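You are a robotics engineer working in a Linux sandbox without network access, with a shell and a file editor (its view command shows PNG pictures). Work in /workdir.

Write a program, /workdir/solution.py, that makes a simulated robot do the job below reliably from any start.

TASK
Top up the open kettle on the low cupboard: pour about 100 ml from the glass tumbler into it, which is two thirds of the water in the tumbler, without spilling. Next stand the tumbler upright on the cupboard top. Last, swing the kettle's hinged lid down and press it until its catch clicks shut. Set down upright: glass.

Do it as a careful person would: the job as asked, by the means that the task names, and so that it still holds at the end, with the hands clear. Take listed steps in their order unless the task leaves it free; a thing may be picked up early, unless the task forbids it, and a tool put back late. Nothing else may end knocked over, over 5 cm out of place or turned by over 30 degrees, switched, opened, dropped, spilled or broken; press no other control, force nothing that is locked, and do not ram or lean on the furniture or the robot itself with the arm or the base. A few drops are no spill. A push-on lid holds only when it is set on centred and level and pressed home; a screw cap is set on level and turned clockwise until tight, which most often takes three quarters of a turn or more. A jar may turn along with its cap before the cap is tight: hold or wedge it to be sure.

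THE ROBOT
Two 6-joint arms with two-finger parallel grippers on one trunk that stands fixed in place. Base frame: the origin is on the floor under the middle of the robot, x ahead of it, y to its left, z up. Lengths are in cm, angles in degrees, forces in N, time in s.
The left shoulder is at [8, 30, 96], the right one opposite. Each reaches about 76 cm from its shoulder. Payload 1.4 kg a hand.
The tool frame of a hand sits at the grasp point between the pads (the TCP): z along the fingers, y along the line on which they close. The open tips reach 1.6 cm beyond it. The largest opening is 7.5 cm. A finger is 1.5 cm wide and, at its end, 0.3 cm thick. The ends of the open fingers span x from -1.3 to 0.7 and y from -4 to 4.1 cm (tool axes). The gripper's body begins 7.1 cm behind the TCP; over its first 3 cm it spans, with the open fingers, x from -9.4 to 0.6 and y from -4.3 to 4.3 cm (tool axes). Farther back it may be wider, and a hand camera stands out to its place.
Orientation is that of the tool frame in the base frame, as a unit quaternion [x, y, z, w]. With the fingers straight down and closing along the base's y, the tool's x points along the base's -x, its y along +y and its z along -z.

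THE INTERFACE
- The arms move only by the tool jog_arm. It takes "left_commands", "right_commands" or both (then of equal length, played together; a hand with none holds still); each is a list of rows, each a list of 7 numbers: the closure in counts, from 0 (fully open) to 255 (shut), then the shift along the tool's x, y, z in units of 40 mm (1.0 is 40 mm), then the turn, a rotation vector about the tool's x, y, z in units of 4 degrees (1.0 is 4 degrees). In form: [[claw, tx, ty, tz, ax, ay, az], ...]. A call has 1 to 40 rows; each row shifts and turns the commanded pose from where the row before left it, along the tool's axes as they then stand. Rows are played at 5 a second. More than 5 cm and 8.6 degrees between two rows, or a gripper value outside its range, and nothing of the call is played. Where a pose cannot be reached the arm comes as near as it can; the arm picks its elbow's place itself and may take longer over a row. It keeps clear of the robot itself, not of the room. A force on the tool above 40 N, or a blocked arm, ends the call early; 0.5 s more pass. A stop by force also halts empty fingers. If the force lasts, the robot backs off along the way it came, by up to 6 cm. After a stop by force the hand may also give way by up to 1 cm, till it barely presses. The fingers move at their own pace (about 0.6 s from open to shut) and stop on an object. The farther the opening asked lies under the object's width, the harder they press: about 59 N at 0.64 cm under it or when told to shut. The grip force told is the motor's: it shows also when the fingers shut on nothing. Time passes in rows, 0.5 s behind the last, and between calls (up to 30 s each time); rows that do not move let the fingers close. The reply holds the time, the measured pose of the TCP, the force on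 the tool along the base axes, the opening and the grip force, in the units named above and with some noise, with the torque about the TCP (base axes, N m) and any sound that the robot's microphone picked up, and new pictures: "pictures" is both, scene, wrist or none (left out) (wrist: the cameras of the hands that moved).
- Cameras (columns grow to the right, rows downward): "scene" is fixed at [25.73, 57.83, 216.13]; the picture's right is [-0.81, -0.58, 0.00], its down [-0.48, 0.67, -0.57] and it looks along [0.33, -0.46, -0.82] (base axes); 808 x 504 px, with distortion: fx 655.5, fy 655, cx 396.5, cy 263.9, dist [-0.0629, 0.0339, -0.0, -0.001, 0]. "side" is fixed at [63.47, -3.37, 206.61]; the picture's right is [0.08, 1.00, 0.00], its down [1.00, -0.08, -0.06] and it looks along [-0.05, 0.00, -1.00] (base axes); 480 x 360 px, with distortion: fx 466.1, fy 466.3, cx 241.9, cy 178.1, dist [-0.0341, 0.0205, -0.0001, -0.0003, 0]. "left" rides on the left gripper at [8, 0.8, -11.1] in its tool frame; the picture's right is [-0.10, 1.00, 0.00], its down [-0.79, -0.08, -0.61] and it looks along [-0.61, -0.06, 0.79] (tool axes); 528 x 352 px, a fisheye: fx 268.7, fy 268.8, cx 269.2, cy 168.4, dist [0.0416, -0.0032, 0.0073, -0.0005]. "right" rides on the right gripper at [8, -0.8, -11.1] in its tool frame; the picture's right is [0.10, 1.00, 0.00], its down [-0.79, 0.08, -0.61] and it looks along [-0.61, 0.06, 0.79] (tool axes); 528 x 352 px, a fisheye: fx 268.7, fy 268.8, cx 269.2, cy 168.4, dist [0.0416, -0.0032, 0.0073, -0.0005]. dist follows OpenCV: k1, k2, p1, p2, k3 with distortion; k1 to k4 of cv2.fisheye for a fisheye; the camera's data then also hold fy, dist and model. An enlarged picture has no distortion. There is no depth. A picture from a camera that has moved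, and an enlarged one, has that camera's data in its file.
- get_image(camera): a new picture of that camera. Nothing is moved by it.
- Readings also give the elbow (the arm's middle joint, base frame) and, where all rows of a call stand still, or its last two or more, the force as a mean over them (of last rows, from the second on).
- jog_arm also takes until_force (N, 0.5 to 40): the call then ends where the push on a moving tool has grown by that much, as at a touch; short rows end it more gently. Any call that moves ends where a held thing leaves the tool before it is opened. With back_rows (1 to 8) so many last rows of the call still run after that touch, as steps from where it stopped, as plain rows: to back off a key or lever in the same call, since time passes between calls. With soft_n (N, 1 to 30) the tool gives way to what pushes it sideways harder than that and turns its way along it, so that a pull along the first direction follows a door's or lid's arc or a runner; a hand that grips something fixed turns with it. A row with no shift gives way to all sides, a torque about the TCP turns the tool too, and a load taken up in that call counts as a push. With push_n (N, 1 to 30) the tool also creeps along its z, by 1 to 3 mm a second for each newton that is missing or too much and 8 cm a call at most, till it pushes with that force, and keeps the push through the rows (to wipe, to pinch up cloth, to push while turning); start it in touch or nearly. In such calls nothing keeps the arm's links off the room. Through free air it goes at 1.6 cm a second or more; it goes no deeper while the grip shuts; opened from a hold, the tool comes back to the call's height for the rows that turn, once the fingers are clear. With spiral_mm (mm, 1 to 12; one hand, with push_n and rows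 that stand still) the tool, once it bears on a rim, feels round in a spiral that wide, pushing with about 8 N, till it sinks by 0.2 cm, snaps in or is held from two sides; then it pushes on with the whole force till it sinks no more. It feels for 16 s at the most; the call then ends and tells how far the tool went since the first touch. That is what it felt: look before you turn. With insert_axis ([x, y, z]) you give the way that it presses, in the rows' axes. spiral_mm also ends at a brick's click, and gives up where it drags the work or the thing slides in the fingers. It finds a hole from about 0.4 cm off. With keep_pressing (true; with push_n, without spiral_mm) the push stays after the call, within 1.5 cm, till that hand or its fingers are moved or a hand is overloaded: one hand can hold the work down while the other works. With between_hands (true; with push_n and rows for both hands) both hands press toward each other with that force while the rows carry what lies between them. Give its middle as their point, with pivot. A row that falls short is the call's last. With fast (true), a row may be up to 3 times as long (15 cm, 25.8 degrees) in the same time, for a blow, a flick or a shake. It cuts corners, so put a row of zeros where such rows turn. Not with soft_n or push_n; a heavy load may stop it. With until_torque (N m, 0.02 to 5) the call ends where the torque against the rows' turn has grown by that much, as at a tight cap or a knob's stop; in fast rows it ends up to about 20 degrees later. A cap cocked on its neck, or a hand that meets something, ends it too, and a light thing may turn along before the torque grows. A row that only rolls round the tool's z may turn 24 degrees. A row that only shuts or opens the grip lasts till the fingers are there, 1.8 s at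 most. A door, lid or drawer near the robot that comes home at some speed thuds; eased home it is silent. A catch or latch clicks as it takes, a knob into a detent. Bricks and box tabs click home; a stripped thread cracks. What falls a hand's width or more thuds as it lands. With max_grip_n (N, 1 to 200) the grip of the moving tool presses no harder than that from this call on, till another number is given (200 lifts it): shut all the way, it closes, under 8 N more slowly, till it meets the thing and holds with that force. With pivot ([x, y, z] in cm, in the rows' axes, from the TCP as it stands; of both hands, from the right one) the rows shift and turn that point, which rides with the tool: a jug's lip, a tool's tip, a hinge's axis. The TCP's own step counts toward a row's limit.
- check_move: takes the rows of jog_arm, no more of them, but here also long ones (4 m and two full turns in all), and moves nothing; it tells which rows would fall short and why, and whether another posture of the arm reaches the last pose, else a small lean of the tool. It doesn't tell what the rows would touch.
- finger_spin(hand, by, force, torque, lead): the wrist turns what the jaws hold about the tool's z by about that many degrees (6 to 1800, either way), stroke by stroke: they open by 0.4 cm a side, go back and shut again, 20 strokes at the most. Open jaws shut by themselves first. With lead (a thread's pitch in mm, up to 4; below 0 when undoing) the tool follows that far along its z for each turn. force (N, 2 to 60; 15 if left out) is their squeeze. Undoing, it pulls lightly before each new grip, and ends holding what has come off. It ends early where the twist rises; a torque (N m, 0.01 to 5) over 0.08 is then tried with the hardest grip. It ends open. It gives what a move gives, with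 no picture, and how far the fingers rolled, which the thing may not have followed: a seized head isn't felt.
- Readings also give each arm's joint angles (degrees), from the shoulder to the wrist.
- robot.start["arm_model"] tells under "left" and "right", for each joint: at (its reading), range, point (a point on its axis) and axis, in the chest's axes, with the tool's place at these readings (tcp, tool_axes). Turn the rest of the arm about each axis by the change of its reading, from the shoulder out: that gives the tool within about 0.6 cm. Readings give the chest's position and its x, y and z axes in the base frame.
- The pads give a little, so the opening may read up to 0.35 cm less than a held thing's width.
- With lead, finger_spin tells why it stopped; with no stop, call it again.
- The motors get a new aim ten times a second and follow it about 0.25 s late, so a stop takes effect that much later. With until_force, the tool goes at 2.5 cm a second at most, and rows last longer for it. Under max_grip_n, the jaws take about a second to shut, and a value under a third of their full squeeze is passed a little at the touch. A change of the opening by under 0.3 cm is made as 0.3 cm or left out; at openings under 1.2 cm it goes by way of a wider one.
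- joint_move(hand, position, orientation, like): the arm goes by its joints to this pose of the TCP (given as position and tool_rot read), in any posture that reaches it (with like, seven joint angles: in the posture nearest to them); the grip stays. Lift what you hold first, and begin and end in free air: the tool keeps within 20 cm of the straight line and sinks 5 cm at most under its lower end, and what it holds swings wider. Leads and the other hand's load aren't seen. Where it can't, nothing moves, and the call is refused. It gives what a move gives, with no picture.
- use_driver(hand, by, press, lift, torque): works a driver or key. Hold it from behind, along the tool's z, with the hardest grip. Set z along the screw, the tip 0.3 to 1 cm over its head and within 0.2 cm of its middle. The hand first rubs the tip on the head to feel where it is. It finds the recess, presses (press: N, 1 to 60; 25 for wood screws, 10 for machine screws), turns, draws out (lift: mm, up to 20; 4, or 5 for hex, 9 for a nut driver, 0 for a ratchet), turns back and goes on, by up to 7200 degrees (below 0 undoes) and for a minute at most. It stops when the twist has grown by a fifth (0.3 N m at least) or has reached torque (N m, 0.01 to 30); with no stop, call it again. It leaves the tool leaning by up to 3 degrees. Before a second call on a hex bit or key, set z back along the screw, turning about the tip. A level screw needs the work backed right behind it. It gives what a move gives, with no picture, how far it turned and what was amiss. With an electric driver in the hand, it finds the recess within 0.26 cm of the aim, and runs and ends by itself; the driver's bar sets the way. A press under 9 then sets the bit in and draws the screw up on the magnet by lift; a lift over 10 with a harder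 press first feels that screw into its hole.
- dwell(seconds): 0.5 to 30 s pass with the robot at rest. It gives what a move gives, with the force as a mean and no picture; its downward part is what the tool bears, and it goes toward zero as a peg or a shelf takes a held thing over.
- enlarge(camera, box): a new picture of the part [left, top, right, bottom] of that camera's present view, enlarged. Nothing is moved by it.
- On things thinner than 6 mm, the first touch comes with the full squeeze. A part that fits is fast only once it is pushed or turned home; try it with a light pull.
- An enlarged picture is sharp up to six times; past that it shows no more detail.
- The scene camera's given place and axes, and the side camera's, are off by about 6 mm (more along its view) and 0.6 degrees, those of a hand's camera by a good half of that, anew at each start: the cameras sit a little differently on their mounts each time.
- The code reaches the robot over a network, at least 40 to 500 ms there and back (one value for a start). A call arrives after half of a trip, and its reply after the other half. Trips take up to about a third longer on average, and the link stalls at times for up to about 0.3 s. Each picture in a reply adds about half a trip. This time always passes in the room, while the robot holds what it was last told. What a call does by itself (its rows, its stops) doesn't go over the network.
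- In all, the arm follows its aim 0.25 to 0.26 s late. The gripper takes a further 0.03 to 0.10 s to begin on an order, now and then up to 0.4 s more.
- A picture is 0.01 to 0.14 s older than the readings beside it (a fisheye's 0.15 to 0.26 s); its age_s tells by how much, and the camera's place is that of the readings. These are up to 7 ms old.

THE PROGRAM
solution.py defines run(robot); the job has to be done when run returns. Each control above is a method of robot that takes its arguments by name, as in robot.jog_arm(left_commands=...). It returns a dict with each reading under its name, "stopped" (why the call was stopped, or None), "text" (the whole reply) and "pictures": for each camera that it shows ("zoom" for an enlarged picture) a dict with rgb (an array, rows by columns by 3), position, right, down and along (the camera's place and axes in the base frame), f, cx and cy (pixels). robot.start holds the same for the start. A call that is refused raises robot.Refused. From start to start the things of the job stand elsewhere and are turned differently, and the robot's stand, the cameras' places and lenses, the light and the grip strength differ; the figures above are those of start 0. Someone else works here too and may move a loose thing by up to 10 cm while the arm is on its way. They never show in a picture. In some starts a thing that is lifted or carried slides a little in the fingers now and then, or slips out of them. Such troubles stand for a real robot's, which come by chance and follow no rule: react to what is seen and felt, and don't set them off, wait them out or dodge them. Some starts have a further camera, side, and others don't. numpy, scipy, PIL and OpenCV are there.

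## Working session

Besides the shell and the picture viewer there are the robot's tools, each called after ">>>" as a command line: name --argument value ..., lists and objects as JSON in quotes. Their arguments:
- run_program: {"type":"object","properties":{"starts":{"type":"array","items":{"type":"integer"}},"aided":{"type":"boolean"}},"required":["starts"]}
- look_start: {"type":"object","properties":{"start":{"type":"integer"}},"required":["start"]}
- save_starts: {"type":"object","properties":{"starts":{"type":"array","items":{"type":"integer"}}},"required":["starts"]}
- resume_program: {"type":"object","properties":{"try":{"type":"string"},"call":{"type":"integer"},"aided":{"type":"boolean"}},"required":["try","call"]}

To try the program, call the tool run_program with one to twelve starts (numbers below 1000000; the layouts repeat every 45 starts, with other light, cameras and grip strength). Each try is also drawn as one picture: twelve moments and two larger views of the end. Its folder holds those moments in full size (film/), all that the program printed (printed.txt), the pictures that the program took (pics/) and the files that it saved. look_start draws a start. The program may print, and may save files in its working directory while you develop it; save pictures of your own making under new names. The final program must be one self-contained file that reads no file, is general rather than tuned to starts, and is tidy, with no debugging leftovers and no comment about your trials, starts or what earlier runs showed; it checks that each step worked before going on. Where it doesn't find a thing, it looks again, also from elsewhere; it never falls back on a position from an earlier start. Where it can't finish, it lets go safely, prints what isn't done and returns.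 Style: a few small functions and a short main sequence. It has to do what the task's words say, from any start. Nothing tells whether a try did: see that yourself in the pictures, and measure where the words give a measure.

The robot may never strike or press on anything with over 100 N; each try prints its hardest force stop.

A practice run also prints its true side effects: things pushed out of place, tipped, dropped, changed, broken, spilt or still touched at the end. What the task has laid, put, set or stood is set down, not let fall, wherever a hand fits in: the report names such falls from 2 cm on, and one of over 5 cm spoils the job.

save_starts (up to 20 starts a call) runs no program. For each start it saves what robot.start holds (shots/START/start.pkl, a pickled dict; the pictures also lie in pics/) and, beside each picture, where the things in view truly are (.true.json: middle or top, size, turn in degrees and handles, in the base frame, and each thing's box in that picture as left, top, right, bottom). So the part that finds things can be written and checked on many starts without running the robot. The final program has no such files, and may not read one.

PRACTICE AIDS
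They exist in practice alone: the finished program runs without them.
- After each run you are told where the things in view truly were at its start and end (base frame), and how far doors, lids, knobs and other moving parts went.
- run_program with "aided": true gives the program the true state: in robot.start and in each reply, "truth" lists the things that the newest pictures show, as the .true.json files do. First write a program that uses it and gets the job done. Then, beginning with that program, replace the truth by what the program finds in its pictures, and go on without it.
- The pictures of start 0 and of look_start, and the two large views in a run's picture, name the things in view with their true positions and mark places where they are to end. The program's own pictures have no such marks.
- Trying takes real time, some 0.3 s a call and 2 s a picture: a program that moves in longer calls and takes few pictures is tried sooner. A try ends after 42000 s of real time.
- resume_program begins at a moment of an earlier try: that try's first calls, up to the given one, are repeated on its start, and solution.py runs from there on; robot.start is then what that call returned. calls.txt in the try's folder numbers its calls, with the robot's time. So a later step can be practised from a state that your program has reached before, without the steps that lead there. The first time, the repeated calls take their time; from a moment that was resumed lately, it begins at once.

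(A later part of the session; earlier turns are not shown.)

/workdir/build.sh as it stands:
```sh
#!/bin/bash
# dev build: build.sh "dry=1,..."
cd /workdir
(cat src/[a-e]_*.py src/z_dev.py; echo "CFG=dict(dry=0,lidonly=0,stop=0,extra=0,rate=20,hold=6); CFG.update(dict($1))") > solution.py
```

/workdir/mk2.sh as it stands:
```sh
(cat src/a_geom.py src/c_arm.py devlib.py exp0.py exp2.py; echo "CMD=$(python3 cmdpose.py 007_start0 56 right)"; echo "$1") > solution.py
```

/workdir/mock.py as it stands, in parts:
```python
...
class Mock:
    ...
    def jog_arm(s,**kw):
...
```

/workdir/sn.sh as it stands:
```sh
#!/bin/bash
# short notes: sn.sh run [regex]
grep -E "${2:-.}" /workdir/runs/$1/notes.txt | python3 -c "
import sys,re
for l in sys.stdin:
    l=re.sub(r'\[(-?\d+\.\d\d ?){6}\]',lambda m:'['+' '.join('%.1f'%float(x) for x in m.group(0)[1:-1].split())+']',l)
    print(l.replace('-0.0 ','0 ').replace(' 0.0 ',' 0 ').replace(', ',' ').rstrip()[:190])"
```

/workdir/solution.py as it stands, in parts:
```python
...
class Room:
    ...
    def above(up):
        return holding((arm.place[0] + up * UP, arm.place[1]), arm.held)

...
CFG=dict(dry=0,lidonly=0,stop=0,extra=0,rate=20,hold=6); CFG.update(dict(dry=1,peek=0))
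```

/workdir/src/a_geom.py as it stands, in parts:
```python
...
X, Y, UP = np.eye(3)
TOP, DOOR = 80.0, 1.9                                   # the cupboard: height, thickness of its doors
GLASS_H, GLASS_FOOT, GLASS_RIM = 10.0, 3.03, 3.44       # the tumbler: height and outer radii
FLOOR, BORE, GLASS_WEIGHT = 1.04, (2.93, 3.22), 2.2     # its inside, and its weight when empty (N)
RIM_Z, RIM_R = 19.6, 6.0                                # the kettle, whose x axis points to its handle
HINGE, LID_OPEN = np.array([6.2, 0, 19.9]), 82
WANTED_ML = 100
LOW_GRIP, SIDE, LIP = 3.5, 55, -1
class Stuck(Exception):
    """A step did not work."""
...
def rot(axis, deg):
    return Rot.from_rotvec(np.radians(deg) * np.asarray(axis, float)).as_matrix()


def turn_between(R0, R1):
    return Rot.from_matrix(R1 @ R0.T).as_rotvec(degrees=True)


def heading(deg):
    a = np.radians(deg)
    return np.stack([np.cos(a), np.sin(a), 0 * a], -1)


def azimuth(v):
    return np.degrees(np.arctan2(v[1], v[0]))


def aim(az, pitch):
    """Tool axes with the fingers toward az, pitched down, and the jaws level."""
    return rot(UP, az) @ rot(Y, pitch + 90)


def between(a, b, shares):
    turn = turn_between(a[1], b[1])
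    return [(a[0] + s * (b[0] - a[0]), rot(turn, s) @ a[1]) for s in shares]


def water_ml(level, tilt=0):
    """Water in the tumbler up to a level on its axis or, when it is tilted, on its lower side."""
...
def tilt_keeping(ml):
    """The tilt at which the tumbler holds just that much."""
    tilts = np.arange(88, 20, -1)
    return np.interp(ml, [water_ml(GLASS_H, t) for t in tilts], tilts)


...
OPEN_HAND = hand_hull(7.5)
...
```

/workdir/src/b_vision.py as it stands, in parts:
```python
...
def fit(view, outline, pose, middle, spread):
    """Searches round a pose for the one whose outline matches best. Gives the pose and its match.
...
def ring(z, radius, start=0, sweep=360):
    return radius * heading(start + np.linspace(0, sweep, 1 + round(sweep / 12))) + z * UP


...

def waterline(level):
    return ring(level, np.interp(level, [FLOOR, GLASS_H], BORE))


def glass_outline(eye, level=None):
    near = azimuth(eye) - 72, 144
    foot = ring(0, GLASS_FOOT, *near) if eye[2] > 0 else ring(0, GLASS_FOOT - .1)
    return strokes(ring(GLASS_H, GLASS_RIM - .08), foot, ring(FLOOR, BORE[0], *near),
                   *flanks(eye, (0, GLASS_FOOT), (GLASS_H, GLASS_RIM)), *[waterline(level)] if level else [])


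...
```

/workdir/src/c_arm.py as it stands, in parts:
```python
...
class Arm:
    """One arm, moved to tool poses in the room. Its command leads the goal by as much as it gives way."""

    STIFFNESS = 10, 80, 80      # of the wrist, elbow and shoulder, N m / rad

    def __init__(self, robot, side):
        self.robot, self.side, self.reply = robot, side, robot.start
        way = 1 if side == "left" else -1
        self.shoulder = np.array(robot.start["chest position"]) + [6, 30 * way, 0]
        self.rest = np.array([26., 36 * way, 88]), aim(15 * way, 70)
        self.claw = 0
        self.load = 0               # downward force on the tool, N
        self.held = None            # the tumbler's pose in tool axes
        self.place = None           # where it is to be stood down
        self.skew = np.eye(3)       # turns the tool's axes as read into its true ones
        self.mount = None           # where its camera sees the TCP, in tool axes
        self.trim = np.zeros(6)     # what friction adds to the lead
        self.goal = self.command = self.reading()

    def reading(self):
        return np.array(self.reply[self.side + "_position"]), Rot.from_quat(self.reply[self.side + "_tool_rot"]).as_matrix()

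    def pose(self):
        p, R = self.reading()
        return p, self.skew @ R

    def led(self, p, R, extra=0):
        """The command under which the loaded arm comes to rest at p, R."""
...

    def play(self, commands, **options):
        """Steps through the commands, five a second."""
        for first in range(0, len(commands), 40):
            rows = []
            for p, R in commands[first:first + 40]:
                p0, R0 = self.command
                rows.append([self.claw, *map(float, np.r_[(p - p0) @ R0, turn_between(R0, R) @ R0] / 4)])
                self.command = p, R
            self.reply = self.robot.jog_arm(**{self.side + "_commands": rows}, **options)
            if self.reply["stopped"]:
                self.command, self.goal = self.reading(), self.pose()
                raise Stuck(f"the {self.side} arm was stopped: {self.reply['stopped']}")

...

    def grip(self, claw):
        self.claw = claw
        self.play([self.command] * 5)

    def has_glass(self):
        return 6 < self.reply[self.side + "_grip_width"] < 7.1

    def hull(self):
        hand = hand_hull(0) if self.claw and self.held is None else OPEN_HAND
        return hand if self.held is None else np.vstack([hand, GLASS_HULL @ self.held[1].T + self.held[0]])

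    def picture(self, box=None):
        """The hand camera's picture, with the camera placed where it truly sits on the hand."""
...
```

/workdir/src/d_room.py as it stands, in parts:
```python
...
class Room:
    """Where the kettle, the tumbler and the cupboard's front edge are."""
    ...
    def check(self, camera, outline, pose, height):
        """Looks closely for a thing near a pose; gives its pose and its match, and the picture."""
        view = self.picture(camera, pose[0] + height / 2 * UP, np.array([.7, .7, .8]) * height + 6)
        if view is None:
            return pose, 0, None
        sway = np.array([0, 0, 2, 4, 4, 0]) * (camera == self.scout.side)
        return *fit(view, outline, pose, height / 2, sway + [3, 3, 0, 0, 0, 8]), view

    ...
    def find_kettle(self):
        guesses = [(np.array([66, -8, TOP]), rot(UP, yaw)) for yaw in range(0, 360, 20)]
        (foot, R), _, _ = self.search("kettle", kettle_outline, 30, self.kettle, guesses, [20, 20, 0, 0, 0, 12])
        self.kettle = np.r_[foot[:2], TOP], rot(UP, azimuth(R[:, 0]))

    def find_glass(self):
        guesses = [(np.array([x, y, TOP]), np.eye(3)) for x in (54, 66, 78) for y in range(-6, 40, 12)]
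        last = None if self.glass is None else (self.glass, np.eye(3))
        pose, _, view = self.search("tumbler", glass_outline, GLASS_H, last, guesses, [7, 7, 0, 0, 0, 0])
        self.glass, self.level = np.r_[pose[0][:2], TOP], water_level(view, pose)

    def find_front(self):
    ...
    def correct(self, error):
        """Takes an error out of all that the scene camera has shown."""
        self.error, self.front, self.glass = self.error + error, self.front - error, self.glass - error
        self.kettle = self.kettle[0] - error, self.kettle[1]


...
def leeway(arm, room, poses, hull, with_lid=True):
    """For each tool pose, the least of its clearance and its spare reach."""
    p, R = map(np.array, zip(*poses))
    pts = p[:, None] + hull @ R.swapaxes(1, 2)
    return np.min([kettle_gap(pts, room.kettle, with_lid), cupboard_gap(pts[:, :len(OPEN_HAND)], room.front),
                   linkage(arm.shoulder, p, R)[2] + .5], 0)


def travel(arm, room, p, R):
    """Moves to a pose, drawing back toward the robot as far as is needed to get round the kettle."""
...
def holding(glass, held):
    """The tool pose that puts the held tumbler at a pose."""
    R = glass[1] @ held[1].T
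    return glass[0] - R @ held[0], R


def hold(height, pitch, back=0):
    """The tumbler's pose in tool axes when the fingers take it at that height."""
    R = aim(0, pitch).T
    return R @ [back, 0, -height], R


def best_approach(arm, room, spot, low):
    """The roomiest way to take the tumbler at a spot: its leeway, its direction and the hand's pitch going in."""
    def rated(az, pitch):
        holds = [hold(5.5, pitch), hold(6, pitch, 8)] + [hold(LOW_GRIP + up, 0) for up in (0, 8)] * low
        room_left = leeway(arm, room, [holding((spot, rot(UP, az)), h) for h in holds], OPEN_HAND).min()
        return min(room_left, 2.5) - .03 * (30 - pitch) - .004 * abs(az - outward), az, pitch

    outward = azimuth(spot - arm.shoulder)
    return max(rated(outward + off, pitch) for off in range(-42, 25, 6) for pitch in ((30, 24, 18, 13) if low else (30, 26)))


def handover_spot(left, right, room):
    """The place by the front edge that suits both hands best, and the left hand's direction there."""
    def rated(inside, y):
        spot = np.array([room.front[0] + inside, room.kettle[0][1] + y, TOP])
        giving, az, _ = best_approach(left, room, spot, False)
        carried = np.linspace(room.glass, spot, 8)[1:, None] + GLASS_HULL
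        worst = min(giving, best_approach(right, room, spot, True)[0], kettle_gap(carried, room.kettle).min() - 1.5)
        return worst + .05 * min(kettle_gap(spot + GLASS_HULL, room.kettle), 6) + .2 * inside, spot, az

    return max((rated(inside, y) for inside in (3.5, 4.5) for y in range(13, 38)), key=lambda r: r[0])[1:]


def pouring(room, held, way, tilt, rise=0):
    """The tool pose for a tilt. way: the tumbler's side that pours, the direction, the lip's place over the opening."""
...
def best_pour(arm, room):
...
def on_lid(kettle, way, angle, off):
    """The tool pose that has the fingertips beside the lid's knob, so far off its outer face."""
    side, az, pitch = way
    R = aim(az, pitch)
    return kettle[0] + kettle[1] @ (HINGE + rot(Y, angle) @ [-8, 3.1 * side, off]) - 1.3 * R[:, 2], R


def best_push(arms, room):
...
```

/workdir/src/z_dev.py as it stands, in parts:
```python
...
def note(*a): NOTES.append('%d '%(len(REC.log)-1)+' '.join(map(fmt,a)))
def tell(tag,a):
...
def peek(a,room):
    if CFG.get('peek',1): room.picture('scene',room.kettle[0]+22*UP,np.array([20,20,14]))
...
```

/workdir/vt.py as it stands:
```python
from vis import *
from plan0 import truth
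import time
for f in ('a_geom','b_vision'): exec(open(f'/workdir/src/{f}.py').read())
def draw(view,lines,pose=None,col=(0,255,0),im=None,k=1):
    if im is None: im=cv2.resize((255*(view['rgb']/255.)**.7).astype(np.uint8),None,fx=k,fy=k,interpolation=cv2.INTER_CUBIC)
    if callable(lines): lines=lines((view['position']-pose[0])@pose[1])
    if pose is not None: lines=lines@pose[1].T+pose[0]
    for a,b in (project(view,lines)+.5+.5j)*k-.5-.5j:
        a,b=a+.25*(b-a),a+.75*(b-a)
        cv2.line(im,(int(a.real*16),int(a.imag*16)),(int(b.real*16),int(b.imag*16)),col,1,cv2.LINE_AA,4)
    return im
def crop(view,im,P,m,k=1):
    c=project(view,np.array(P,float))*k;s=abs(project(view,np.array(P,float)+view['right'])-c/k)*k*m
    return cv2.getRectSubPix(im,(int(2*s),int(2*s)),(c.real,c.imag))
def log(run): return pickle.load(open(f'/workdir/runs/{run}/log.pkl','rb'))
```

```bash
cd /workdir && cp -r src src_v1 && python3 - <<'E'
import re
def sub(f,a,b):
    s=open(f).read(); assert s.count(a)==1,(f,a,s.count(a)); open(f,'w').write(s.replace(a,b))
f='src/c_arm.py'
sub(f,'''    STIFFNESS = 10, 80, 80      # of the wrist, elbow and shoulder, N m / rad
''','''    STIFFNESS = 10, 80, 80      # of the wrist, elbow and shoulder, N m / rad
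    MOST_LEAD = 6               # at rest; much more counts as a blocked arm, and friction holds it anyway
''')
sub(f,'np.array([26., 36 * way, 88])','np.array([31., 36 * way, 89])')
s=open(f).read()
a=s.index('    def play(');b=s.index('    def grip(')
s=s[:a]+'''    def play(self, commands):
        """Steps through the commands, five a second."""
        lead = np.linalg.norm(commands[-1][0] - self.goal[0])
        if lead > self.MOST_LEAD:
            commands = commands + between(commands[-1], self.goal, np.linspace(0, 1 - self.MOST_LEAD / lead, 3))
        rows = [[self.claw, *map(float, np.r_[(p - p0) @ R0, turn_between(R0, R) @ R0] / 4)]
                for (p0, R0), (p, R) in zip([self.command] + commands, commands)]
        self.reply = self.robot.jog_arm(**{self.side + "_commands": rows})
        self.command = commands[-1] if self.reached() else self.led(*self.pose())
        if self.reply["stopped"]:
            self.command, self.goal = self.reading(), self.pose()
            raise Stuck(f"the {self.side} arm was stopped: {self.reply['stopped']}")

    def reached(self):
        return "out of reach" not in self.reply["text"]

    def follow(self, poses):
        self.goal = poses[-1]
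        self.play([self.led(*pose) for pose in poses])

    def move(self, p, R, speed=12, spin=25):
        """Eases along a straight line to p, R."""
        self.goal = p, R
        end = self.led(p, R)
        far, turn = np.linalg.norm(end[0] - self.command[0]), np.linalg.norm(turn_between(self.command[1], end[1]))
        n = min(2 + int(5 * max(far / speed, turn / spin)), 37)
        self.play(between(self.command, end, (1 - np.cos(np.pi * np.arange(1, n + 1) / n)) / 2))

    def settle(self, within=.2):
        """Makes up for friction until the arm reads its goal."""
        for _ in range(5):
            p, R = self.pose()
            miss = np.r_[self.goal[0] - p, turn_between(R, self.goal[1])]
            if np.linalg.norm(miss[:3]) < within and np.linalg.norm(miss[3:]) < 4 * within or not self.reached():
                break
            self.trim = np.clip(self.trim + .8 * miss, -4, 4)
            self.move(*self.goal, speed=4, spin=8)

'''+s[b:]
open(f,'w').write(s)
f='src/d_room.py'
s=open(f).read()
a=s.index('def best_approach(');b=s.index('def handover_spot(')
s=s[:a]+'''def grip_height(pitch, low):
    """How high the fingers go in, so that the camera under them clears the top."""
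    return 5.5 if low else max(5.5, 12 - pitch / 4)


def best_approach(arm, room, spot, low):
    """The roomiest way to take the tumbler at a spot: its leeway, its direction and the hand's pitch going in."""
    def rated(az, pitch):
        holds = [hold(grip_height(pitch, low), pitch, back) for back in (0, 8)] + [hold(LOW_GRIP + up, 0) for up in (0, 8)] * low
        room_left = leeway(arm, room, [holding((spot, rot(UP, az)), h) for h in holds], OPEN_HAND).min()
        return min(room_left, 2.5) - .03 * (30 - pitch) - .004 * abs(az - outward), az, pitch

    outward = azimuth(spot - arm.shoulder)
    return max(rated(outward + off, pitch) for off in range(-42, 25, 3) for pitch in (30, 24, 18) + (13,) * low)


'''+s[b:]
open(f,'w').write(s)
f='src/b_vision.py'
sub(f,'''def waterline(level):
    return ring(level, np.interp(level, [FLOOR, GLASS_H], BORE))''','''def waterline(level, *arc):
    return ring(level, np.interp(level, [FLOOR, GLASS_H], BORE), *arc)''')
E
cat > src/e_steps.py <<'E'


# ---------------------------------------------------------------- the steps
CLOSE_UP = [110, 20, 430, 340]


def close_in(arm, room, low):
    """Looks at the tumbler from nearer and nearer until the fingers are lined up; gives its pose and the hand's pitch."""
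    _, az, pitch = best_approach(arm, room, room.glass, low)
    glass, spread = room.glass, [4.5, 4.5, 3, 6, 6, 0]
    travel(arm, room, *holding((glass, rot(UP, az)), hold(13, pitch + 15, 16)))
    for look, back in enumerate((8, 4, 4)):
        arm.settle()
        seen = arm.look(arm.picture(CLOSE_UP), lambda eye: glass_outline(eye, room.level), (glass, np.eye(3)), 5, spread, .18)
        (from_above, _), score, _ = room.check("scene", glass_outline, (room.glass, np.eye(3)), GLASS_H)
        note("still", score, from_above - room.glass)  #DEV
        if seen is None or score < .15 or np.linalg.norm(from_above - room.glass) > 1:
            raise Stuck("the tumbler is no longer in front of the hand")
        glass, spread = seen[0], [1.8, 1.8, 1.5, 3, 3, 0]
        room.correct((room.glass - glass) * [1, 1, 0])
        if look == 0:
            _, az, pitch = best_approach(arm, room, room.glass, low)
        arm.move(*holding((glass, rot(UP, az)), hold(grip_height(pitch, low), pitch, back)), speed=7)
    return (glass, rot(UP, az)), pitch


def pick_up(arm, room, low):
    """Takes the tumbler, low and level or from above, and lifts it a little."""
    place, pitch = close_in(arm, room, low)
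    for held in [hold(grip_height(pitch, low), pitch)] + [hold(LOW_GRIP, 0, .2)] * low:
        arm.move(*holding(place, held), speed=4, spin=18)
        arm.settle()
    tell("at", arm)  #DEV
    arm.grip(255)
    if not arm.has_glass():
        raise Stuck("the fingers missed the tumbler")
    arm.held, arm.place, arm.load = held, place, GLASS_WEIGHT + water_ml(room.level) / 100
    arm.move(*arm.above(0), speed=5, spin=10)
    arm.trim[2] += 2
    arm.move(*arm.above(3.5), speed=6)
    tell("lifted", arm)  #DEV
    look_at_held(arm)


def look_at_held(arm):
    """Checks that the tumbler is in the fingers, and finds how it sits there."""
    if not arm.has_glass():
        raise Stuck("the tumbler has slipped from the fingers")
    view, (p, R) = arm.picture(CLOSE_UP), arm.pose()
    glass, score = fit(view, glass_outline, (p + R @ arm.held[0], R @ arm.held[1]), 3, [1.2, 1.2, 1.5, 4, 10, 0])
    note("held", score, (glass[0] - p) @ R - arm.held[0], turn_between(arm.held[1], R.T @ glass[1]))  #DEV
    if score > .2:
        arm.held = (glass[0] - p) @ R, R.T @ glass[1]


def put_down(arm, room):
    """Stands the tumbler at the arm's place, lets go and draws the hand back."""
    arm.settle(.6)
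    travel(arm, room, *arm.above(3.5))
    look_at_held(arm)
    for up in (2, .5):
        arm.move(*arm.above(up), speed=6)
        arm.settle(.3)
    tell("over", arm)  #DEV
    arm.load = 0
    arm.move(*arm.above(0), speed=3, spin=6)
    tell("down", arm)  #DEV
    room.glass = np.r_[arm.place[0][:2], TOP]
    let_go(arm, room)


def let_go(arm, room):
    """Opens the hand, backs it straight off and brings it to rest."""
    arm.load, arm.held = 0, None
    arm.grip(0)
    tell("open", arm)  #DEV
    p, R = arm.goal
    if np.linalg.norm(p - arm.rest[0]) > 10:
        arm.move(p - 8 * heading(azimuth(R[:, 2])) + UP, R, speed=6)
    travel(arm, room, *arm.rest)


def line_up(arm, room, tilt):
    """Brings the tumbler to the kettle's opening, tilted but not yet pouring; gives the way to pour."""
    arm.move(*arm.above(8), speed=7)
    room.find_kettle()
    way = best_pour(arm, room)
    note("way", way[0], way[1], np.array(way[2]))  #DEV
    travel(arm, room, *pouring(room, arm.held, way, 0, 3))
    arm.settle(.5)
    tell("by", arm)  #DEV
    for rise, spread in ((3, [2.5, 2.5, 2.5, 6, 6, 5]), (0, [1, 1, 1, 3, 3, 3])):
        look_at_held(arm)
        arm.move(*pouring(room, arm.held, way, tilt, rise), speed=5, spin=14)
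        arm.settle(.3)
        tell("rdy", arm)  #DEV
        room.kettle = arm.look(arm.picture(), kettle_outline, room.kettle, RIM_Z, spread, .15) or room.kettle
    look_at_held(arm)
    arm.move(*pouring(room, arm.held, way, tilt), speed=3, spin=6)
    arm.settle()
    return way


def pour(arm, room, keep):
    """Tips the tumbler briskly, so that the water leaves its lip cleanly, until it holds just so much."""
    start, end = tilt_keeping(water_ml(room.level)) - 12, tilt_keeping(keep) + CFG["extra"]
    way = line_up(arm, room, start)
    tell("go%.1f" % start, arm); peek(arm, room)  #DEV
    if CFG["dry"]: end = start + 4  #DEV
    tilts = np.linspace(start, end, 1 + round(5 * (end - start) / CFG["rate"]))[1:]
    arm.follow([pouring(room, arm.held, way, t) for t in tilts])
    tell("end%.1f" % end, arm); peek(arm, room)  #DEV
    look_at_held(arm)  #DEV
    arm.look(arm.picture(), kettle_outline, room.kettle, RIM_Z, [1, 1, 1, 3, 3, 3], 9)  #DEV
    tell("held", arm)  #DEV
    arm.load = GLASS_WEIGHT + keep / 100
    arm.follow([pouring(room, arm.held, way, t) for t in np.linspace(end, 20, 10)[1:]])
    arm.move(*pouring(room, arm.held, way, 0, 2))
    tell("up", arm); peek(arm, room)  #DEV
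    look_at_held(arm)


def top_up(left, right, room):
    """Pours, after handing the tumbler over where need be, until it stands again with the right amount left."""
    room.find_glass()
    full = water_ml(room.level)
    keep, poured = full - (WANTED_ML + full * 2 / 3) / 2, False
    for _ in range(8):
        room.find_kettle()
        room.find_glass()
        note("room", room.glass, room.level, water_ml(room.level), best_approach(right, room, room.glass, True)[0])  #DEV
        if poured: note("poured", full - water_ml(room.level), "of", full, "aim", full - keep); return  #DEV
        if poured and water_ml(room.level) < keep + 12:
            return
        near = np.linalg.norm(handover_spot(left, right, room)[0] - room.glass) < 1.5
        arm = right if best_approach(right, room, room.glass, True)[0] > (0 if near else 1.8) else left
        try:
            pick_up(arm, room, low=arm is right)
            if arm is right:
                pour(right, room, keep)
                poured = True
            else:
                spot, az = handover_spot(left, right, room)
                left.place = np.r_[spot[:2], left.place[0][2]], rot(UP, az)
            put_down(arm, room)
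        except Stuck as why:
            print("Once more, as", why)
            note("AGAIN", why)  #DEV
            (put_down if arm.held and arm.has_glass() else let_go)(arm, room)
    raise Stuck("the water could not be poured")


def shut_lid(arms, room):
    room.find_kettle()
    arm, way = best_push(arms, room)
    note("push", arm.side, np.array(way))  #DEV
    travel(arm, room, room.kettle[0] + 26 * UP - 21 * heading(way[1]), aim(way[1], 38))
    arm.settle()
    kettle = arm.look(arm.picture(), kettle_outline, room.kettle, RIM_Z, [3, 3, 3, 6, 6, 6], .25)
    if kettle is None:
        raise Stuck("the kettle is not in front of the hand")
    room.kettle = kettle
    way = best_push([arm], room)[1]
    note("push", arm.side, np.array(way))  #DEV
    arm.grip(255)
    travel(arm, room, *on_lid(kettle, way, LID_OPEN, 6))
    arm.settle()
    tell("lid0", arm); peek(arm, room)  #DEV
    arm.move(*on_lid(kettle, way, LID_OPEN, 1.5), speed=5)
    arm.follow([on_lid(kettle, way, angle, 1.5) for angle in np.linspace(LID_OPEN, 0, 20)])
    arm.goal = on_lid(kettle, way, 0, 1)
    tell("lid1", arm); peek(arm, room)  #DEV
    for force in (10, 14, 18, 22, 27):
        push = np.interp(np.arange(24), [-1, 11, 13, 23], [0, force, force, 0])
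        arm.play([arm.led(*arm.goal, -f) for f in push])
        tell("press%d" % force, arm)  #DEV
        if "click" in arm.reply["text"]:
            break
    peek(arm, room)  #DEV
    arm.move(*on_lid(kettle, way, 0, 7), speed=6)
    travel(arm, room, *arm.rest)
    peek(arm, room)  #DEV


def main(robot):
    left, right = Arm(robot, "left"), Arm(robot, "right")
    room = Room(robot, left)
    for arm in (right, left):
        arm.move(*arm.rest)
    room.find_front()
    if not CFG["lidonly"]:
        top_up(left, right, room)
    if not CFG["stop"]:
        shut_lid((right, left), room)
E
python3 - <<'E'
f='/workdir/src/c_arm.py'
s=open(f).read()
s=s.replace('''    def hull(self):''','''    def above(self, height):
        """The tool pose that has the tumbler upright, so high over its place."""
        return holding((self.place[0] + height * UP, self.place[1]), self.held)

    def hull(self):''')
open(f,'w').write(s)
E
sed -i 's/for f in (.c_arm.,.d_room.)/for f in ("c_arm","d_room")/' pt.py; time python3 pt.py
```

```text
0 y90 L2.3 d-2 Sy10 R2.5,25,30 pour(45, 60, (-2.5, 0, 3.5)) [1.2 2.2 1.8 1.8 2. ] lid r1,14,25 2.8 1.6 t4
1 y83 L2.5 d-2 Sy11 R2.5,26,30 pour(60, 60, (-2.5, 0, 4.5)) [1.8 2.  2.3 2.2 2.4] lid r1,18,30 1.9 1.8 t4
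2 y-88 L2.5 d1 Sy14 R2.4,24,30 pour(-60, -60, (-2.5, 0, 4.5)) [1.9 2.4 2.3 2.2 1.9] lid r-1,25,30 3.2 1.8 t4
3 y88 L2.5 d2 Sy11 R2.4,25,30 pour(45, 60, (-2.5, 0, 3.5)) [1.2 2.2 1.8 1.8 2. ] lid r1,19,30 3.0 1.8 t4
4 y83 L2.5 d2 Sy9 R2.4,24,30 pour(60, 60, (-2.5, 0, 4.5)) [1.8 2.  2.3 2.2 2.4] lid r1,19,30 2.5 1.8 t4
5 y90 L2.5 d-2 Sy11 R2.5,26,30 pour(45, 60, (-2.5, 0, 3.5)) [1.2 2.2 1.8 1.8 1.8] lid r1,18,20 2.9 1.5 t4
6 y-183 L2.5 d0 Sy11 R2.4,26,30 pour(60, 130, (-1, 2, 4.5)) [1.7 1.3 1.8 1.1 1.1] lid r1,19,40 3.1 2.0 t4
7 y-94 L2.5 d-2 Sy15 R1.9,26,13 pour(-60, -70, (-2.5, -1, 4.5)) [2.  2.4 2.3 2.2 2.5] lid r-1,24,30 3.2 1.8 t4
8 y88 L2.5 d-4 Sy11 R2.3,23,24 pour(60, 70, (-2.5, 0, 4.5)) [1.7 1.8 2.3 2.2 2.4] lid r1,19,15 1.4 1.4 t4
9 y74 L2.3 d-4 Sy13 R2.4,27,30 pour(45, 120, (-2.5, 0, 3.5)) [1.1 2.2 1.8 1.8 2. ] lid l1,-35,35 2.7 1.9 t4
10 y90 L2.3 d-6 Sy16 R2.4,26,30 pour(45, 60, (-2.5, 0, 3.5)) [1.2 2.2 1.8 1.8 2. ] lid l1,-32,30 3.2 1.8 t4
11 y90 L2.3 d-4 Sy6 R2.5,25,30 pour(45, 60, (-2.5, 0, 3.5)) [1.2 2.2 1.8 1.8 2. ] lid r1,14,25 2.9 1.6 t4
12 y90 L2.5 d2 Sy6 R2.5,25,30 pour(45, 60, (-2.5, 0, 3.5)) [1.2 2.2 1.8 1.8 2. ] lid r1,15,35 2.1 1.9 t4
13 y90 L2.3 d-5 Sy6 R2.5,25,30 pour(45, 60, (-2.5, 0, 3.5)) [1.2 2.2 1.8 1.8 2. ] lid r1,14,25 2.9 1.6 t4
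14 y90 L2.5 d-7 Sy14 R1.9,19,13 pour(60, 70, (-2.5, 2, 3.5)) [1.3 2.1 1.7 1.7 2. ] lid l1,-28,15 3.3 1.2 t4
15 y90 L2.2 d-3 Sy16 R2.3,26,24 pour(45, 60, (-2.5, 0, 3.5)) [1.2 2.2 1.8 1.8 2. ] lid r1,14,25 2.8 1.6 t4
16 y90 L2.4 d-3 Sy11 R2.3,26,24 pour(60, 70, (-2.5, 0, 4.5)) [1.7 1.9 2.3 2.2 2.3] lid r1,27,15 1.3 1.4 t4
17 y90 L2.3 d-6 Sy6 R2.5,25,30 pour(45, 60, (-2.5, 0, 3.5)) [1.2 2.2 1.8 1.8 2. ] lid r1,14,25 2.8 1.6 t4
18 y90 L2.5 d2 Sy6 R2.5,25,30 pour(45, 60, (-2.5, 0, 3.5)) [1.2 2.2 1.8 1.8 2. ] lid r1,14,25 2.9 1.6 t4
19 y-182 L2.3 d-6 Sy11 R2.5,26,30 pour(60, 120, (-2.5, 2, 4.5)) [2.1 2.6 2.  1.3 1.3] lid r1,17,30 3.2 1.8 t4
20 y-267 L2.3 d-5 Sy8 R2.5,27,30 pour(60, 70, (-2.5, 0, 4.5)) [1.9 2.1 2.3 2.2 2.4] lid r1,14,20 1.8 1.5 t4
21 y90 L2.3 d-6 Sy6 R2.5,25,30 pour(45, 60, (-2.5, 0, 3.5)) [1.2 2.2 1.8 1.8 2. ] lid r1,15,35 2.1 1.9 t4
22 y-79 L2.3 d-5 Sy14 R2.4,25,30 pour(-45, -50, (-2.5, 0, 3.5)) [1.2 2.2 1.8 1.8 1.7] lid r-1,25,35 2.0 1.9 t4
23 y90 L2.5 d1 Sy6 R2.5,25,30 pour(45, 60, (-2.5, 0, 3.5)) [1.2 2.2 1.8 1.8 2. ] lid r1,14,25 2.8 1.6 t4
24 y85 L1.2 d-7 Sy17 R1.7,34,13 pour(60, 110, (-2.5, 0, 4.5)) [1.9 2.2 2.3 2.2 2. ] lid l1,-28,25 3.2 1.6 t4
25 y90 L2.3 d-5 Sy11 R2.5,26,30 pour(45, 60, (-2.5, 0, 3.5)) [1.2 2.2 1.8 1.8 1.7] lid r1,18,20 2.9 1.5 t4
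26 y90 L2.5 d-4 Sy11 R2.3,26,24 pour(60, 70, (-2.5, 0, 4.5)) [1.7 1.9 2.3 2.2 2.3] lid r1,27,15 1.3 1.4 t4
27 y90 L2.5 d-1 Sy16 R2.4,26,30 pour(45, 60, (-2.5, 0, 3.5)) [1.2 2.2 1.8 1.8 2. ] lid l1,-32,30 3.2 1.8 t4
28 y83 L2.2 d-4 Sy17 R2.3,26,24 pour(60, 60, (-2.5, 0, 4.5)) [1.8 2.  2.3 2.2 2.4] lid l1,-32,25 3.2 1.6 t4
29 y-257 L2.5 d2 Sy19 R2.4,24,30 pour(60, 130, (-2.5, 0, 4.5)) [1.9 2.3 2.3 2.2 2. ] lid r1,25,35 1.9 1.9 t4
30 y90 L2.3 d-6 Sy7 R2.5,26,30 pour(45, 60, (-2.5, 0, 3.5)) [1.2 2.2 1.8 1.8 2. ] lid r1,14,25 2.8 1.6 t4
31 y90 L2.3 d-6 Sy11 R2.3,26,24 pour(60, 70, (-2.5, 0, 4.5)) [1.7 1.9 2.3 2.2 2.3] lid r1,27,15 1.3 1.4 t4
32 y90 L2.3 d-5 Sy16 R2.3,26,24 pour(60, 70, (-2.5, 0, 4.5)) [1.7 1.9 2.3 2.2 2.4] lid l1,-30,25 3.2 1.4 t3
33 y90 L2.5 d2 Sy16 R2.4,26,30 pour(45, 60, (-2.5, 0, 3.5)) [1.2 2.2 1.8 1.8 2. ] lid l1,-32,30 3.2 1.8 t3
34 y90 L2.5 d1 Sy11 R2.4,25,30 pour(45, 60, (-2.5, 0, 3.5)) [1.2 2.2 1.8 1.8 2. ] lid r1,20,30 2.5 1.8 t4
real	1m14.854s
user	2m11.011s
sys	0m0.120s
```

```bash
cd /workdir && ./build.sh "stop=1" && python3 -c "import ast;ast.parse(open('solution.py').read())"
```

```text
(no output)
```

>>> run_program --starts '[1,14,11]' --aided true

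```text
start 1: the program ran to its end; ended at 155 s after 126 calls; force stops 0; side effects: none; picture: runs/016_start1/film.png
truly, at the start (base frame, cm): brush glass middle [64.8, 12.8, 85.0], turned -137.0 degrees; kettle middle [62.7, -9.0, 89.8], turned 83.0 degrees; low cupboard top top [74.8, -10.0, 80.0], turned -90.0 degrees; kettle lid middle [62.9, -6.8, 105.6], turned to 81.9 degrees (shut 0.0, open 82.0); kettle base middle [78.0, -35.2, 81.1], turned -90.0 degrees; kettle switch middle [72.6, -7.8, 82.2], turned to -0.0 degrees (shut 0.0, open 14.0)
truly, at the end (base frame, cm): brush glass middle [59.1, 11.5, 85.0], turned -148.0 degrees; kettle middle [62.7, -9.0, 89.8], turned 83.0 degrees; low cupboard top top [74.8, -10.0, 80.0], turned -90.0 degrees; kettle lid middle [62.9, -6.8, 105.6], turned to 81.9 degrees (shut 0.0, open 82.0)
truly, parts that move: kettle lid turns from 0 (shut) to 82 (open) degrees: 81.9 at the start, 81.9 to 81.9 on the way, 81.9 at the end; kettle switch turns from 0 (shut) to 14 (open) degrees: -0 at the start, -0 to -0 on the way, 0 at the end; soap pump slides from 0 (shut) to 13 (open) mm: -0 at the start, -0 to -0 on the way, -0 at the end; left low cupboard door turns from 0 (shut) to 108 (open) degrees: 0 at the start, 0 to 0 on the way, 0 at the end
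126 poured 70.58 of 154.66 aim 101.55

start 14: the program ran to its end; ended at 407 s after 223 calls; force stops 0; side effects: none; picture: runs/016_start14/film.png
truly, at the start (base frame, cm): brush glass middle [66.7, 26.2, 85.0], turned -45.0 degrees; kettle middle [72.0, -1.9, 89.8], turned 90.0 degrees; low cupboard top top [79.8, 0.0, 80.0], turned -90.0 degrees; kettle lid middle [71.9, 0.3, 105.6], turned to 81.9 degrees (shut 0.0, open 82.0); kettle base middle [83.0, -25.2, 81.1], turned -90.0 degrees
truly, at the end (base frame, cm): brush glass middle [65.5, 14.7, 85.0], turned -55.0 degrees; kettle middle [72.0, -1.9, 89.8], turned 90.0 degrees; low cupboard top top [79.8, 0.0, 80.0], turned -90.0 degrees; kettle lid middle [71.9, 0.3, 105.6], turned to 81.9 degrees (shut 0.0, open 82.0)
truly, parts that move: kettle lid turns from 0 (shut) to 82 (open) degrees: 81.9 at the start, 81.9 to 81.9 on the way, 81.9 at the end; kettle switch turns from 0 (shut) to 14 (open) degrees: -0 at the start, -0 to -0 on the way, -0 at the end; soap pump slides from 0 (shut) to 13 (open) mm: -0 at the start, -0 to -0 on the way, -0 at the end; left low cupboard door turns from 0 (shut) to 108 (open) degrees: 0 at the start, 0 to 0 on the way, 0 at the end
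Once more, as the tumbler is no longer in front of the hand
Once more, as the right arm was stopped: stopped in row 8 (right hand): the arm was blocked; the commanded pose is now the measured one
Once more, as the tumbler is no longer in front of the hand
Once more, as the tumbler is no longer in front of the hand
Once more, as the tumbler is no longer in front of the hand
Once more, as the tumbler is no longer in front of the hand
Once more, as the tumbler is no longer in front of the hand
STUCK the water could not be poured

start 11: the program ran to its end; ended at 248 s after 182 calls; force stops 0; side effects: none; picture: runs/016_start11/film.png
truly, at the start (base frame, cm): brush glass middle [67.2, 7.6, 85.0], turned -43.0 degrees; kettle middle [67.0, -11.9, 89.8], turned 90.0 degrees; low cupboard top top [74.8, -10.0, 80.0], turned -90.0 degrees; kettle lid middle [66.9, -9.7, 105.6], turned to 81.9 degrees (shut 0.0, open 82.0); kettle base middle [78.0, -35.2, 81.1], turned -90.0 degrees; kettle switch middle [76.7, -9.5, 82.2], turned to -0.0 degrees (shut 0.0, open 14.0)
truly, at the end (base frame, cm): brush glass middle [59.1, 5.6, 85.0], turned -48.0 degrees; kettle middle [67.0, -11.9, 89.8], turned 90.0 degrees; low cupboard top top [74.8, -10.0, 80.0], turned -90.0 degrees; kettle lid middle [66.9, -9.7, 105.6], turned to 81.9 degrees (shut 0.0, open 82.0)
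truly, parts that move: kettle lid turns from 0 (shut) to 82 (open) degrees: 81.9 at the start, 81.9 to 81.9 on the way, 81.9 at the end; kettle switch turns from 0 (shut) to 14 (open) degrees: -0 at the start, -0 to -0 on the way, -0 at the end; soap pump slides from 0 (shut) to 13 (open) mm: -0 at the start, -0 to -0 on the way, -0 at the end; left low cupboard door turns from 0 (shut) to 108 (open) degrees: 0 at the start, 0 to 0 on the way, 0 at the end
Once more, as the tumbler is no longer in front of the hand
Once more, as the tumbler is no longer in front of the hand
Once more, as the tumbler is no longer in front of the hand
Once more, as the tumbler is no longer in front of the hand
Once more, as the tumbler is no longer in front of the hand
Once more, as the tumbler is no longer in front of the hand
Once more, as the tumbler is no longer in front of the hand
STUCK the water could not be poured
```

```bash
cd /workdir; ls -d runs/016*
```

```text
runs/016_start1
runs/016_start11
runs/016_start14
```

```bash
cd /workdir && ./sn.sh 016_start1 | cut -c1-175; ./sn.sh 016_start11 "still|look|room" | tail -22 | cut -c1-100;  ./sn.sh 016_start14 | sed -n '14,42p' | cut -c1-175
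```

```text
3 front scene 0.47 [54.50 -9.16 80.00] [0.11 0.13 0.31 0.47 0.47]
7 search tumbler scene 0.67 [64.58 13.41 80.00]
11 search kettle scene 0.68 [61.89 -11.95 80.00]
12 search tumbler scene 0.66 [64.57 13.41 80.00]
12 room [64.57 13.41 80.00] 6.49 155.56 -1.58
18 look left 0.56 [0.41 -1.00 1.60] [-2.21 0.32]
19 still 0.67 [0.01 0.01 0.00]
24 look left 0.45 [-0.29 0.03 0.27] [-0.62 0.04]
25 still 0.67 [0.01 -0.00 0.00]
27 look left 0.42 [-0.08 -0.11 -0.02] [0.34 -0.02]
28 still 0.50 [0.02 0.00 0.00]
31 at l t 39.40 miss [-0.1 0 -0.1 0.2 0.6 0.3] trim [0.1 -0.2 -0.3 0.2 0.2 -0.1] p [64.49 12.33 86.95] true [64.8 12.8 85.0] 0
35 lifted l t 44.90 miss [0.1 0 -0.1 -0.6 -1.5 -0.0] trim [0.1 -0.2 1.6 0.2 0.2 -0.1] est [64.26 12.38 89.88] 1.63 true [64.4 12.8 88.1] 2 w 6.61
36 held 0.57 [0.19 0.00 -0.06] [0.07 -0.49 -0.12]
38 held 0.59 [-0.01 -0.04 -0.07] [0.04 0.08 -0.07]
43 over l t 54.70 miss [0.1 0 -0.2 -0.1 -0.1 0.1] trim [-0.1 0 -0.5 0.2 -0.2 -0.2] est [58.77 11.02 86.96] 0.11 true [59.0 11.4 85.5] 1 w 6.54
45 down l t 57.20 miss [0.2 0 0 -0.2 -0.1 0.3] trim [-0.1 0 -0.5 0.2 -0.2 -0.2] est [58.59 11.03 86.30] 0.19 true [58.9 11.4 85.0] 1 w 6.54
47 open l t 59.10 miss [0.1 0 -0.2 0 0.4 0.1] trim [-0.1 0 -0.5 0.2 -0.2 -0.2] p [58.98 10.91 87.11] true [59.0 11.4 85.0] 0
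50 search kettle scene 0.67 [61.70 -13.02 80.00]
51 search tumbler scene 0.61 [58.54 10.95 80.00]
51 room [58.54 10.95 80.00] 6.49 155.56 2.46
54 look right 0.37 [0.21 0.51 0.11] [0.28 0.97]
55 still 0.51 [0.01 0.02 0.00]
59 look right 0.31 [0.39 -0.12 0.09] [0.42 -0.79]
60 still 0.49 [-0.01 -0.00 0.00]
63 look right 0.37 [-0.10 0.04 0.02] [0.10 -0.54]
64 still 0.18 [-0.03 -0.00 0.00]
69 at r t 90.00 miss [-0.1 0 -0.1 -0.4 0.1 0.2] trim [-0.2 -0.2 -0.8 -0.3 0.2 -0.3] p [59.04 11.38 83.97] true [59.0 11.4 85.0] 0
73 lifted r t 96.30 miss [0.1 0.2 0.1 0.8 -0.8 0.1] trim [-0.2 -0.2 1.2 -0.3 0.2 -0.3] est [58.95 11.32 88.79] 1.11 true [58.8 10.9 88.0] 2 w 6.46
74 held 0.45 [0.35 -0.07 -0.44] [-0.00 1.20 -0.47]
76 search kettle scene 0.68 [62.25 -12.50 80.00]
76 way 60 60 [-2.50 0.00 4.50]
81 by r t 108.30 miss [0 0 -0.1 0.7 -0.6 0.1] trim [0.3 -0.1 0.5 0.2 -0.4 0.1] est [57.37 -21.01 109.45] 0.87 true [57.3 -20.9 109.4] 0 w 6.46
82 held 0.40 [0.05 -0.02 -0.07] [-0.00 0.01 -0.08]
85 rdy r t 113.10 miss [0 0 -0.2 0.2 -0.2 -0.3] trim [0.2 -0.1 0.3 -0.7 -0.5 -0.3] est [57.80 -20.22 109.23] 36.33 true [58.0 -20.3 109.0] 35 w 6.46
86 look right 0.40 [0.25 0.23 -0.27] [-0.41 0.81]
87 held 0.41 [0.06 -0.02 0.06] [-0.00 -0.17 -0.00]
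90 rdy r t 116.60 miss [0.0 -0.1 0.2 0.4 -0.4 0.0] trim [0 -0.1 -0.1 -0.7 -0.3 -0.6] est [57.99 -19.83 105.67] 36.56 true [58.1 -19.9 105.5] 36 w 6.46
91 look right 0.37 [-0.19 -0.09 0.15] [-0.85 -0.50]
92 held 0.38 [-0.03 -0.02 -0.05] [-0.01 -0.28 -0.16]
97 go36.1 r t 121.50 miss [0.0 -0.1 0.1 0.1 0.1 0.1] trim [-0.2 -0.2 1.2 0.3 -1.6 -0.3] est [57.70 -19.98 105.77] 36.08 true [57.8 -19.9 105.5] 35 w 6.46
100 end70.0 r t 123.90 miss [0.2 0 -0.9 -1.9 1.4 -0.6] trim [-0.2 -0.2 1.2 0.3 -1.6 -0.3] est [57.78 -19.58 106.14] 67.72 true [58.0 -19.7 105.8] 66 w 6.46
102 held 0.46 [0.05 0.03 -0.01] [-0.00 -0.26 0.20]
103 look right 0.39 [0.21 0.18 0.22] [1.47 1.52]
104 held r t 123.90 miss [0.2 0 -0.9 -1.9 1.4 -0.6] trim [-0.2 -0.2 1.2 0.3 -1.6 -0.3] est [57.73 -19.60 106.12] 67.41 true [58.0 -19.7 105.8] 66 w 6.46
107 up r t 129.20 miss [0 0.1 0 0.8 -0.4 0.4] trim [-0.2 -0.2 1.2 0.3 -1.6 -0.3] est [57.32 -20.85 108.22] 0.87 true [57.4 -20.7 108.2] 1 w 6.46
109 held 0.43 [-0.01 0.03 0.04] [0.01 0.86 0.36]
113 held 0.48 [-0.06 -0.00 0.09] [-0.00 0.05 -0.05]
118 over r t 141.70 miss [0 0 0.1 0.1 -0.1 0.1] trim [0.1 0 0.6 1.5 -1.2 0.1] est [59.09 11.47 85.79] 0.15 true [59.1 11.5 85.6] 1 w 6.42
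120 down r t 144.00 miss [0.1 0 0.2 -0.2 -0.3 0.1] trim [0.1 0 0.6 1.5 -1.2 0.1] est [59.02 11.42 85.17] 0.32 true [59.0 11.4 85.1] 1 w 6.42
122 open r t 146.70 miss [0.1 -0.1 0.2 -0.1 -0.3 0.1] trim [0.1 0 0.6 1.5 -1.2 0.1] p [58.98 11.62 84.09] true [59.1 11.5 85.0] 0
125 search kettle scene 0.66 [62.35 -12.38 79.84]
126 search tumbler scene 0.58 [59.26 11.51 80.00]
126 room [59.26 11.51 80.00] 4.06 84.08 2.45
126 poured 70.58 of 154.66 aim 101.55
115 still 0.16 [-1.61 -2.90 0.00]
121 room [58.71 5.80 80.00] 6.43 153.75 2.46
126 look right 0.40 [0.40 0.27 1.58] [-0.86 -0.87]
127 still 0.65 [-0.01 0.00 0.00]
131 look right 0.33 [-0.14 -0.08 0.19] [-0.14 0.30]
132 still 0.50 [-0.08 0.08 0.00]
135 look right 0.31 [-0.14 0.03 -0.04] [0.00 0.16]
136 still 0.15 [-1.76 -2.61 0.00]
142 room [58.88 5.91 80.00] 6.46 154.66 2.46
146 look right 0.40 [0.05 0.04 1.32] [-0.46 0.04]
147 still 0.65 [0.02 -0.00 0.00]
152 look right 0.34 [-0.11 -0.10 0.17] [0.68 -0.05]
153 still 0.53 [-0.08 0.08 0.00]
156 look right 0.32 [-0.05 0.10 0.01] [0.20 -0.07]
157 still 0.17 [-2.20 -1.47 0.00]
163 room [58.80 5.84 80.00] 6.43 153.75 2.46
166 look right 0.41 [0.30 0.27 1.50] [-0.59 -0.28]
167 still 0.65 [-0.00 0.01 0.00]
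173 look right 0.34 [-0.40 -0.19 0.03] [0.48 0.37]
174 still 0.52 [-0.09 0.12 0.00]
177 look right 0.32 [0.14 0.06 0.05] [-0.07 0.03]
178 still 0.15 [1.60 0.53 0.00]
32 search kettle scene 0.65 [72.12 -5.18 80.00]
33 search tumbler scene 0.68 [66.74 26.33 80.00]
33 room [66.74 26.33 80.00] 6.25 148.34 -6.95
36 look left 0.38 [-0.02 -0.04 0.30] [-0.52 -0.60]
37 still 0.67 [0.04 -0.02 0.00]
42 look left 0.32 [0.06 0.10 0.10] [-0.31 0.73]
43 still 0.59 [-0.11 -0.04 0.00]
47 look left 0.31 [0.03 -0.04 0.01] [-0.15 0.29]
48 still 0.20 [-0.11 -0.03 0.00]
51 at l t 91.80 miss [-0.1 0.1 -0.1 0.1 0.3 0.1] trim [0.1 0 -0.3 -0.4 0.4 0.2] p [66.89 26.20 85.86] true [66.7 26.2 85.0] 0
55 lifted l t 99.20 miss [0.2 0 -0.1 0.1 -1.8 0.0] trim [0.1 0 1.7 -0.4 0.4 0.2] est [66.51 26.25 88.83] 1.83 true [66.2 26.3 88.1] 3 w 6.66
56 held 0.51 [0.27 0.04 -0.24] [0.11 1.00 -0.18]
58 held 0.54 [0.05 -0.01 -0.08] [-0.12 0.90 0.23]
63 over l t 113.60 miss [0 0 0.0 0.1 -0.2 -0.1] trim [0 -0.2 -0.4 -0.1 -0.1 -0.2] est [64.42 13.75 85.74] 0.19 true [64.5 14.1 85.3] 1 w 6.66
65 down l t 117.30 miss [0.1 0 -0.1 0 -0.3 0.2] trim [0 -0.2 -0.4 -0.1 -0.1 -0.2] est [64.28 13.77 85.35] 0.28 true [64.4 14.1 85.1] 1 w 6.66
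67 open l t 121.00 miss [0.1 -0.1 -0.2 -0.1 -0.2 -0.1] trim [0 -0.2 -0.4 -0.1 -0.1 -0.2] p [64.55 13.81 86.04] true [64.5 14.0 85.0] 0
70 search kettle scene 0.66 [72.25 -5.38 80.00]
71 search tumbler scene 0.69 [64.48 13.89 80.00]
71 room [64.48 13.89 80.00] 6.37 151.95 1.75
76 look right 0.46 [-0.23 0.89 2.92] [-2.19 -3.39]
77 still 0.70 [0.05 0.06 0.00]
81 look right 0.26 [-0.86 -0.33 -0.09] [-1.25 -0.56]
82 still 0.69 [-0.00 0.02 0.00]
87 look right 0.32 [0.10 0.34 0.15] [-0.72 0.17]
88 still 0.62 [0.02 0.01 0.00]
98 at r t 176.50 miss [0.1 0 0.2 0.1 0 -0.0] trim [-0.1 0.2 0.2 0.2 -0.3 -0.3] p [63.02 14.45 85.35] true [64.5 14.0 85.0] 0
102 lifted r t 184.80 miss [0.2 0 0.6 2.2 -2.0 0.1] trim [-0.1 0.2 2.2 0.2 -0.3 -0.3] est [63.11 14.60 90.00] 2.98 true [64.4 13.9 87.8] 3 w 6.36
103 held 0.48 [-0.67 0.12 -0.26] [0.00 -2.01 2.73]
104 AGAIN the right arm was stopped: stopped in row 8 (right hand): the arm was blocked; the commanded pose is now the measured one
```

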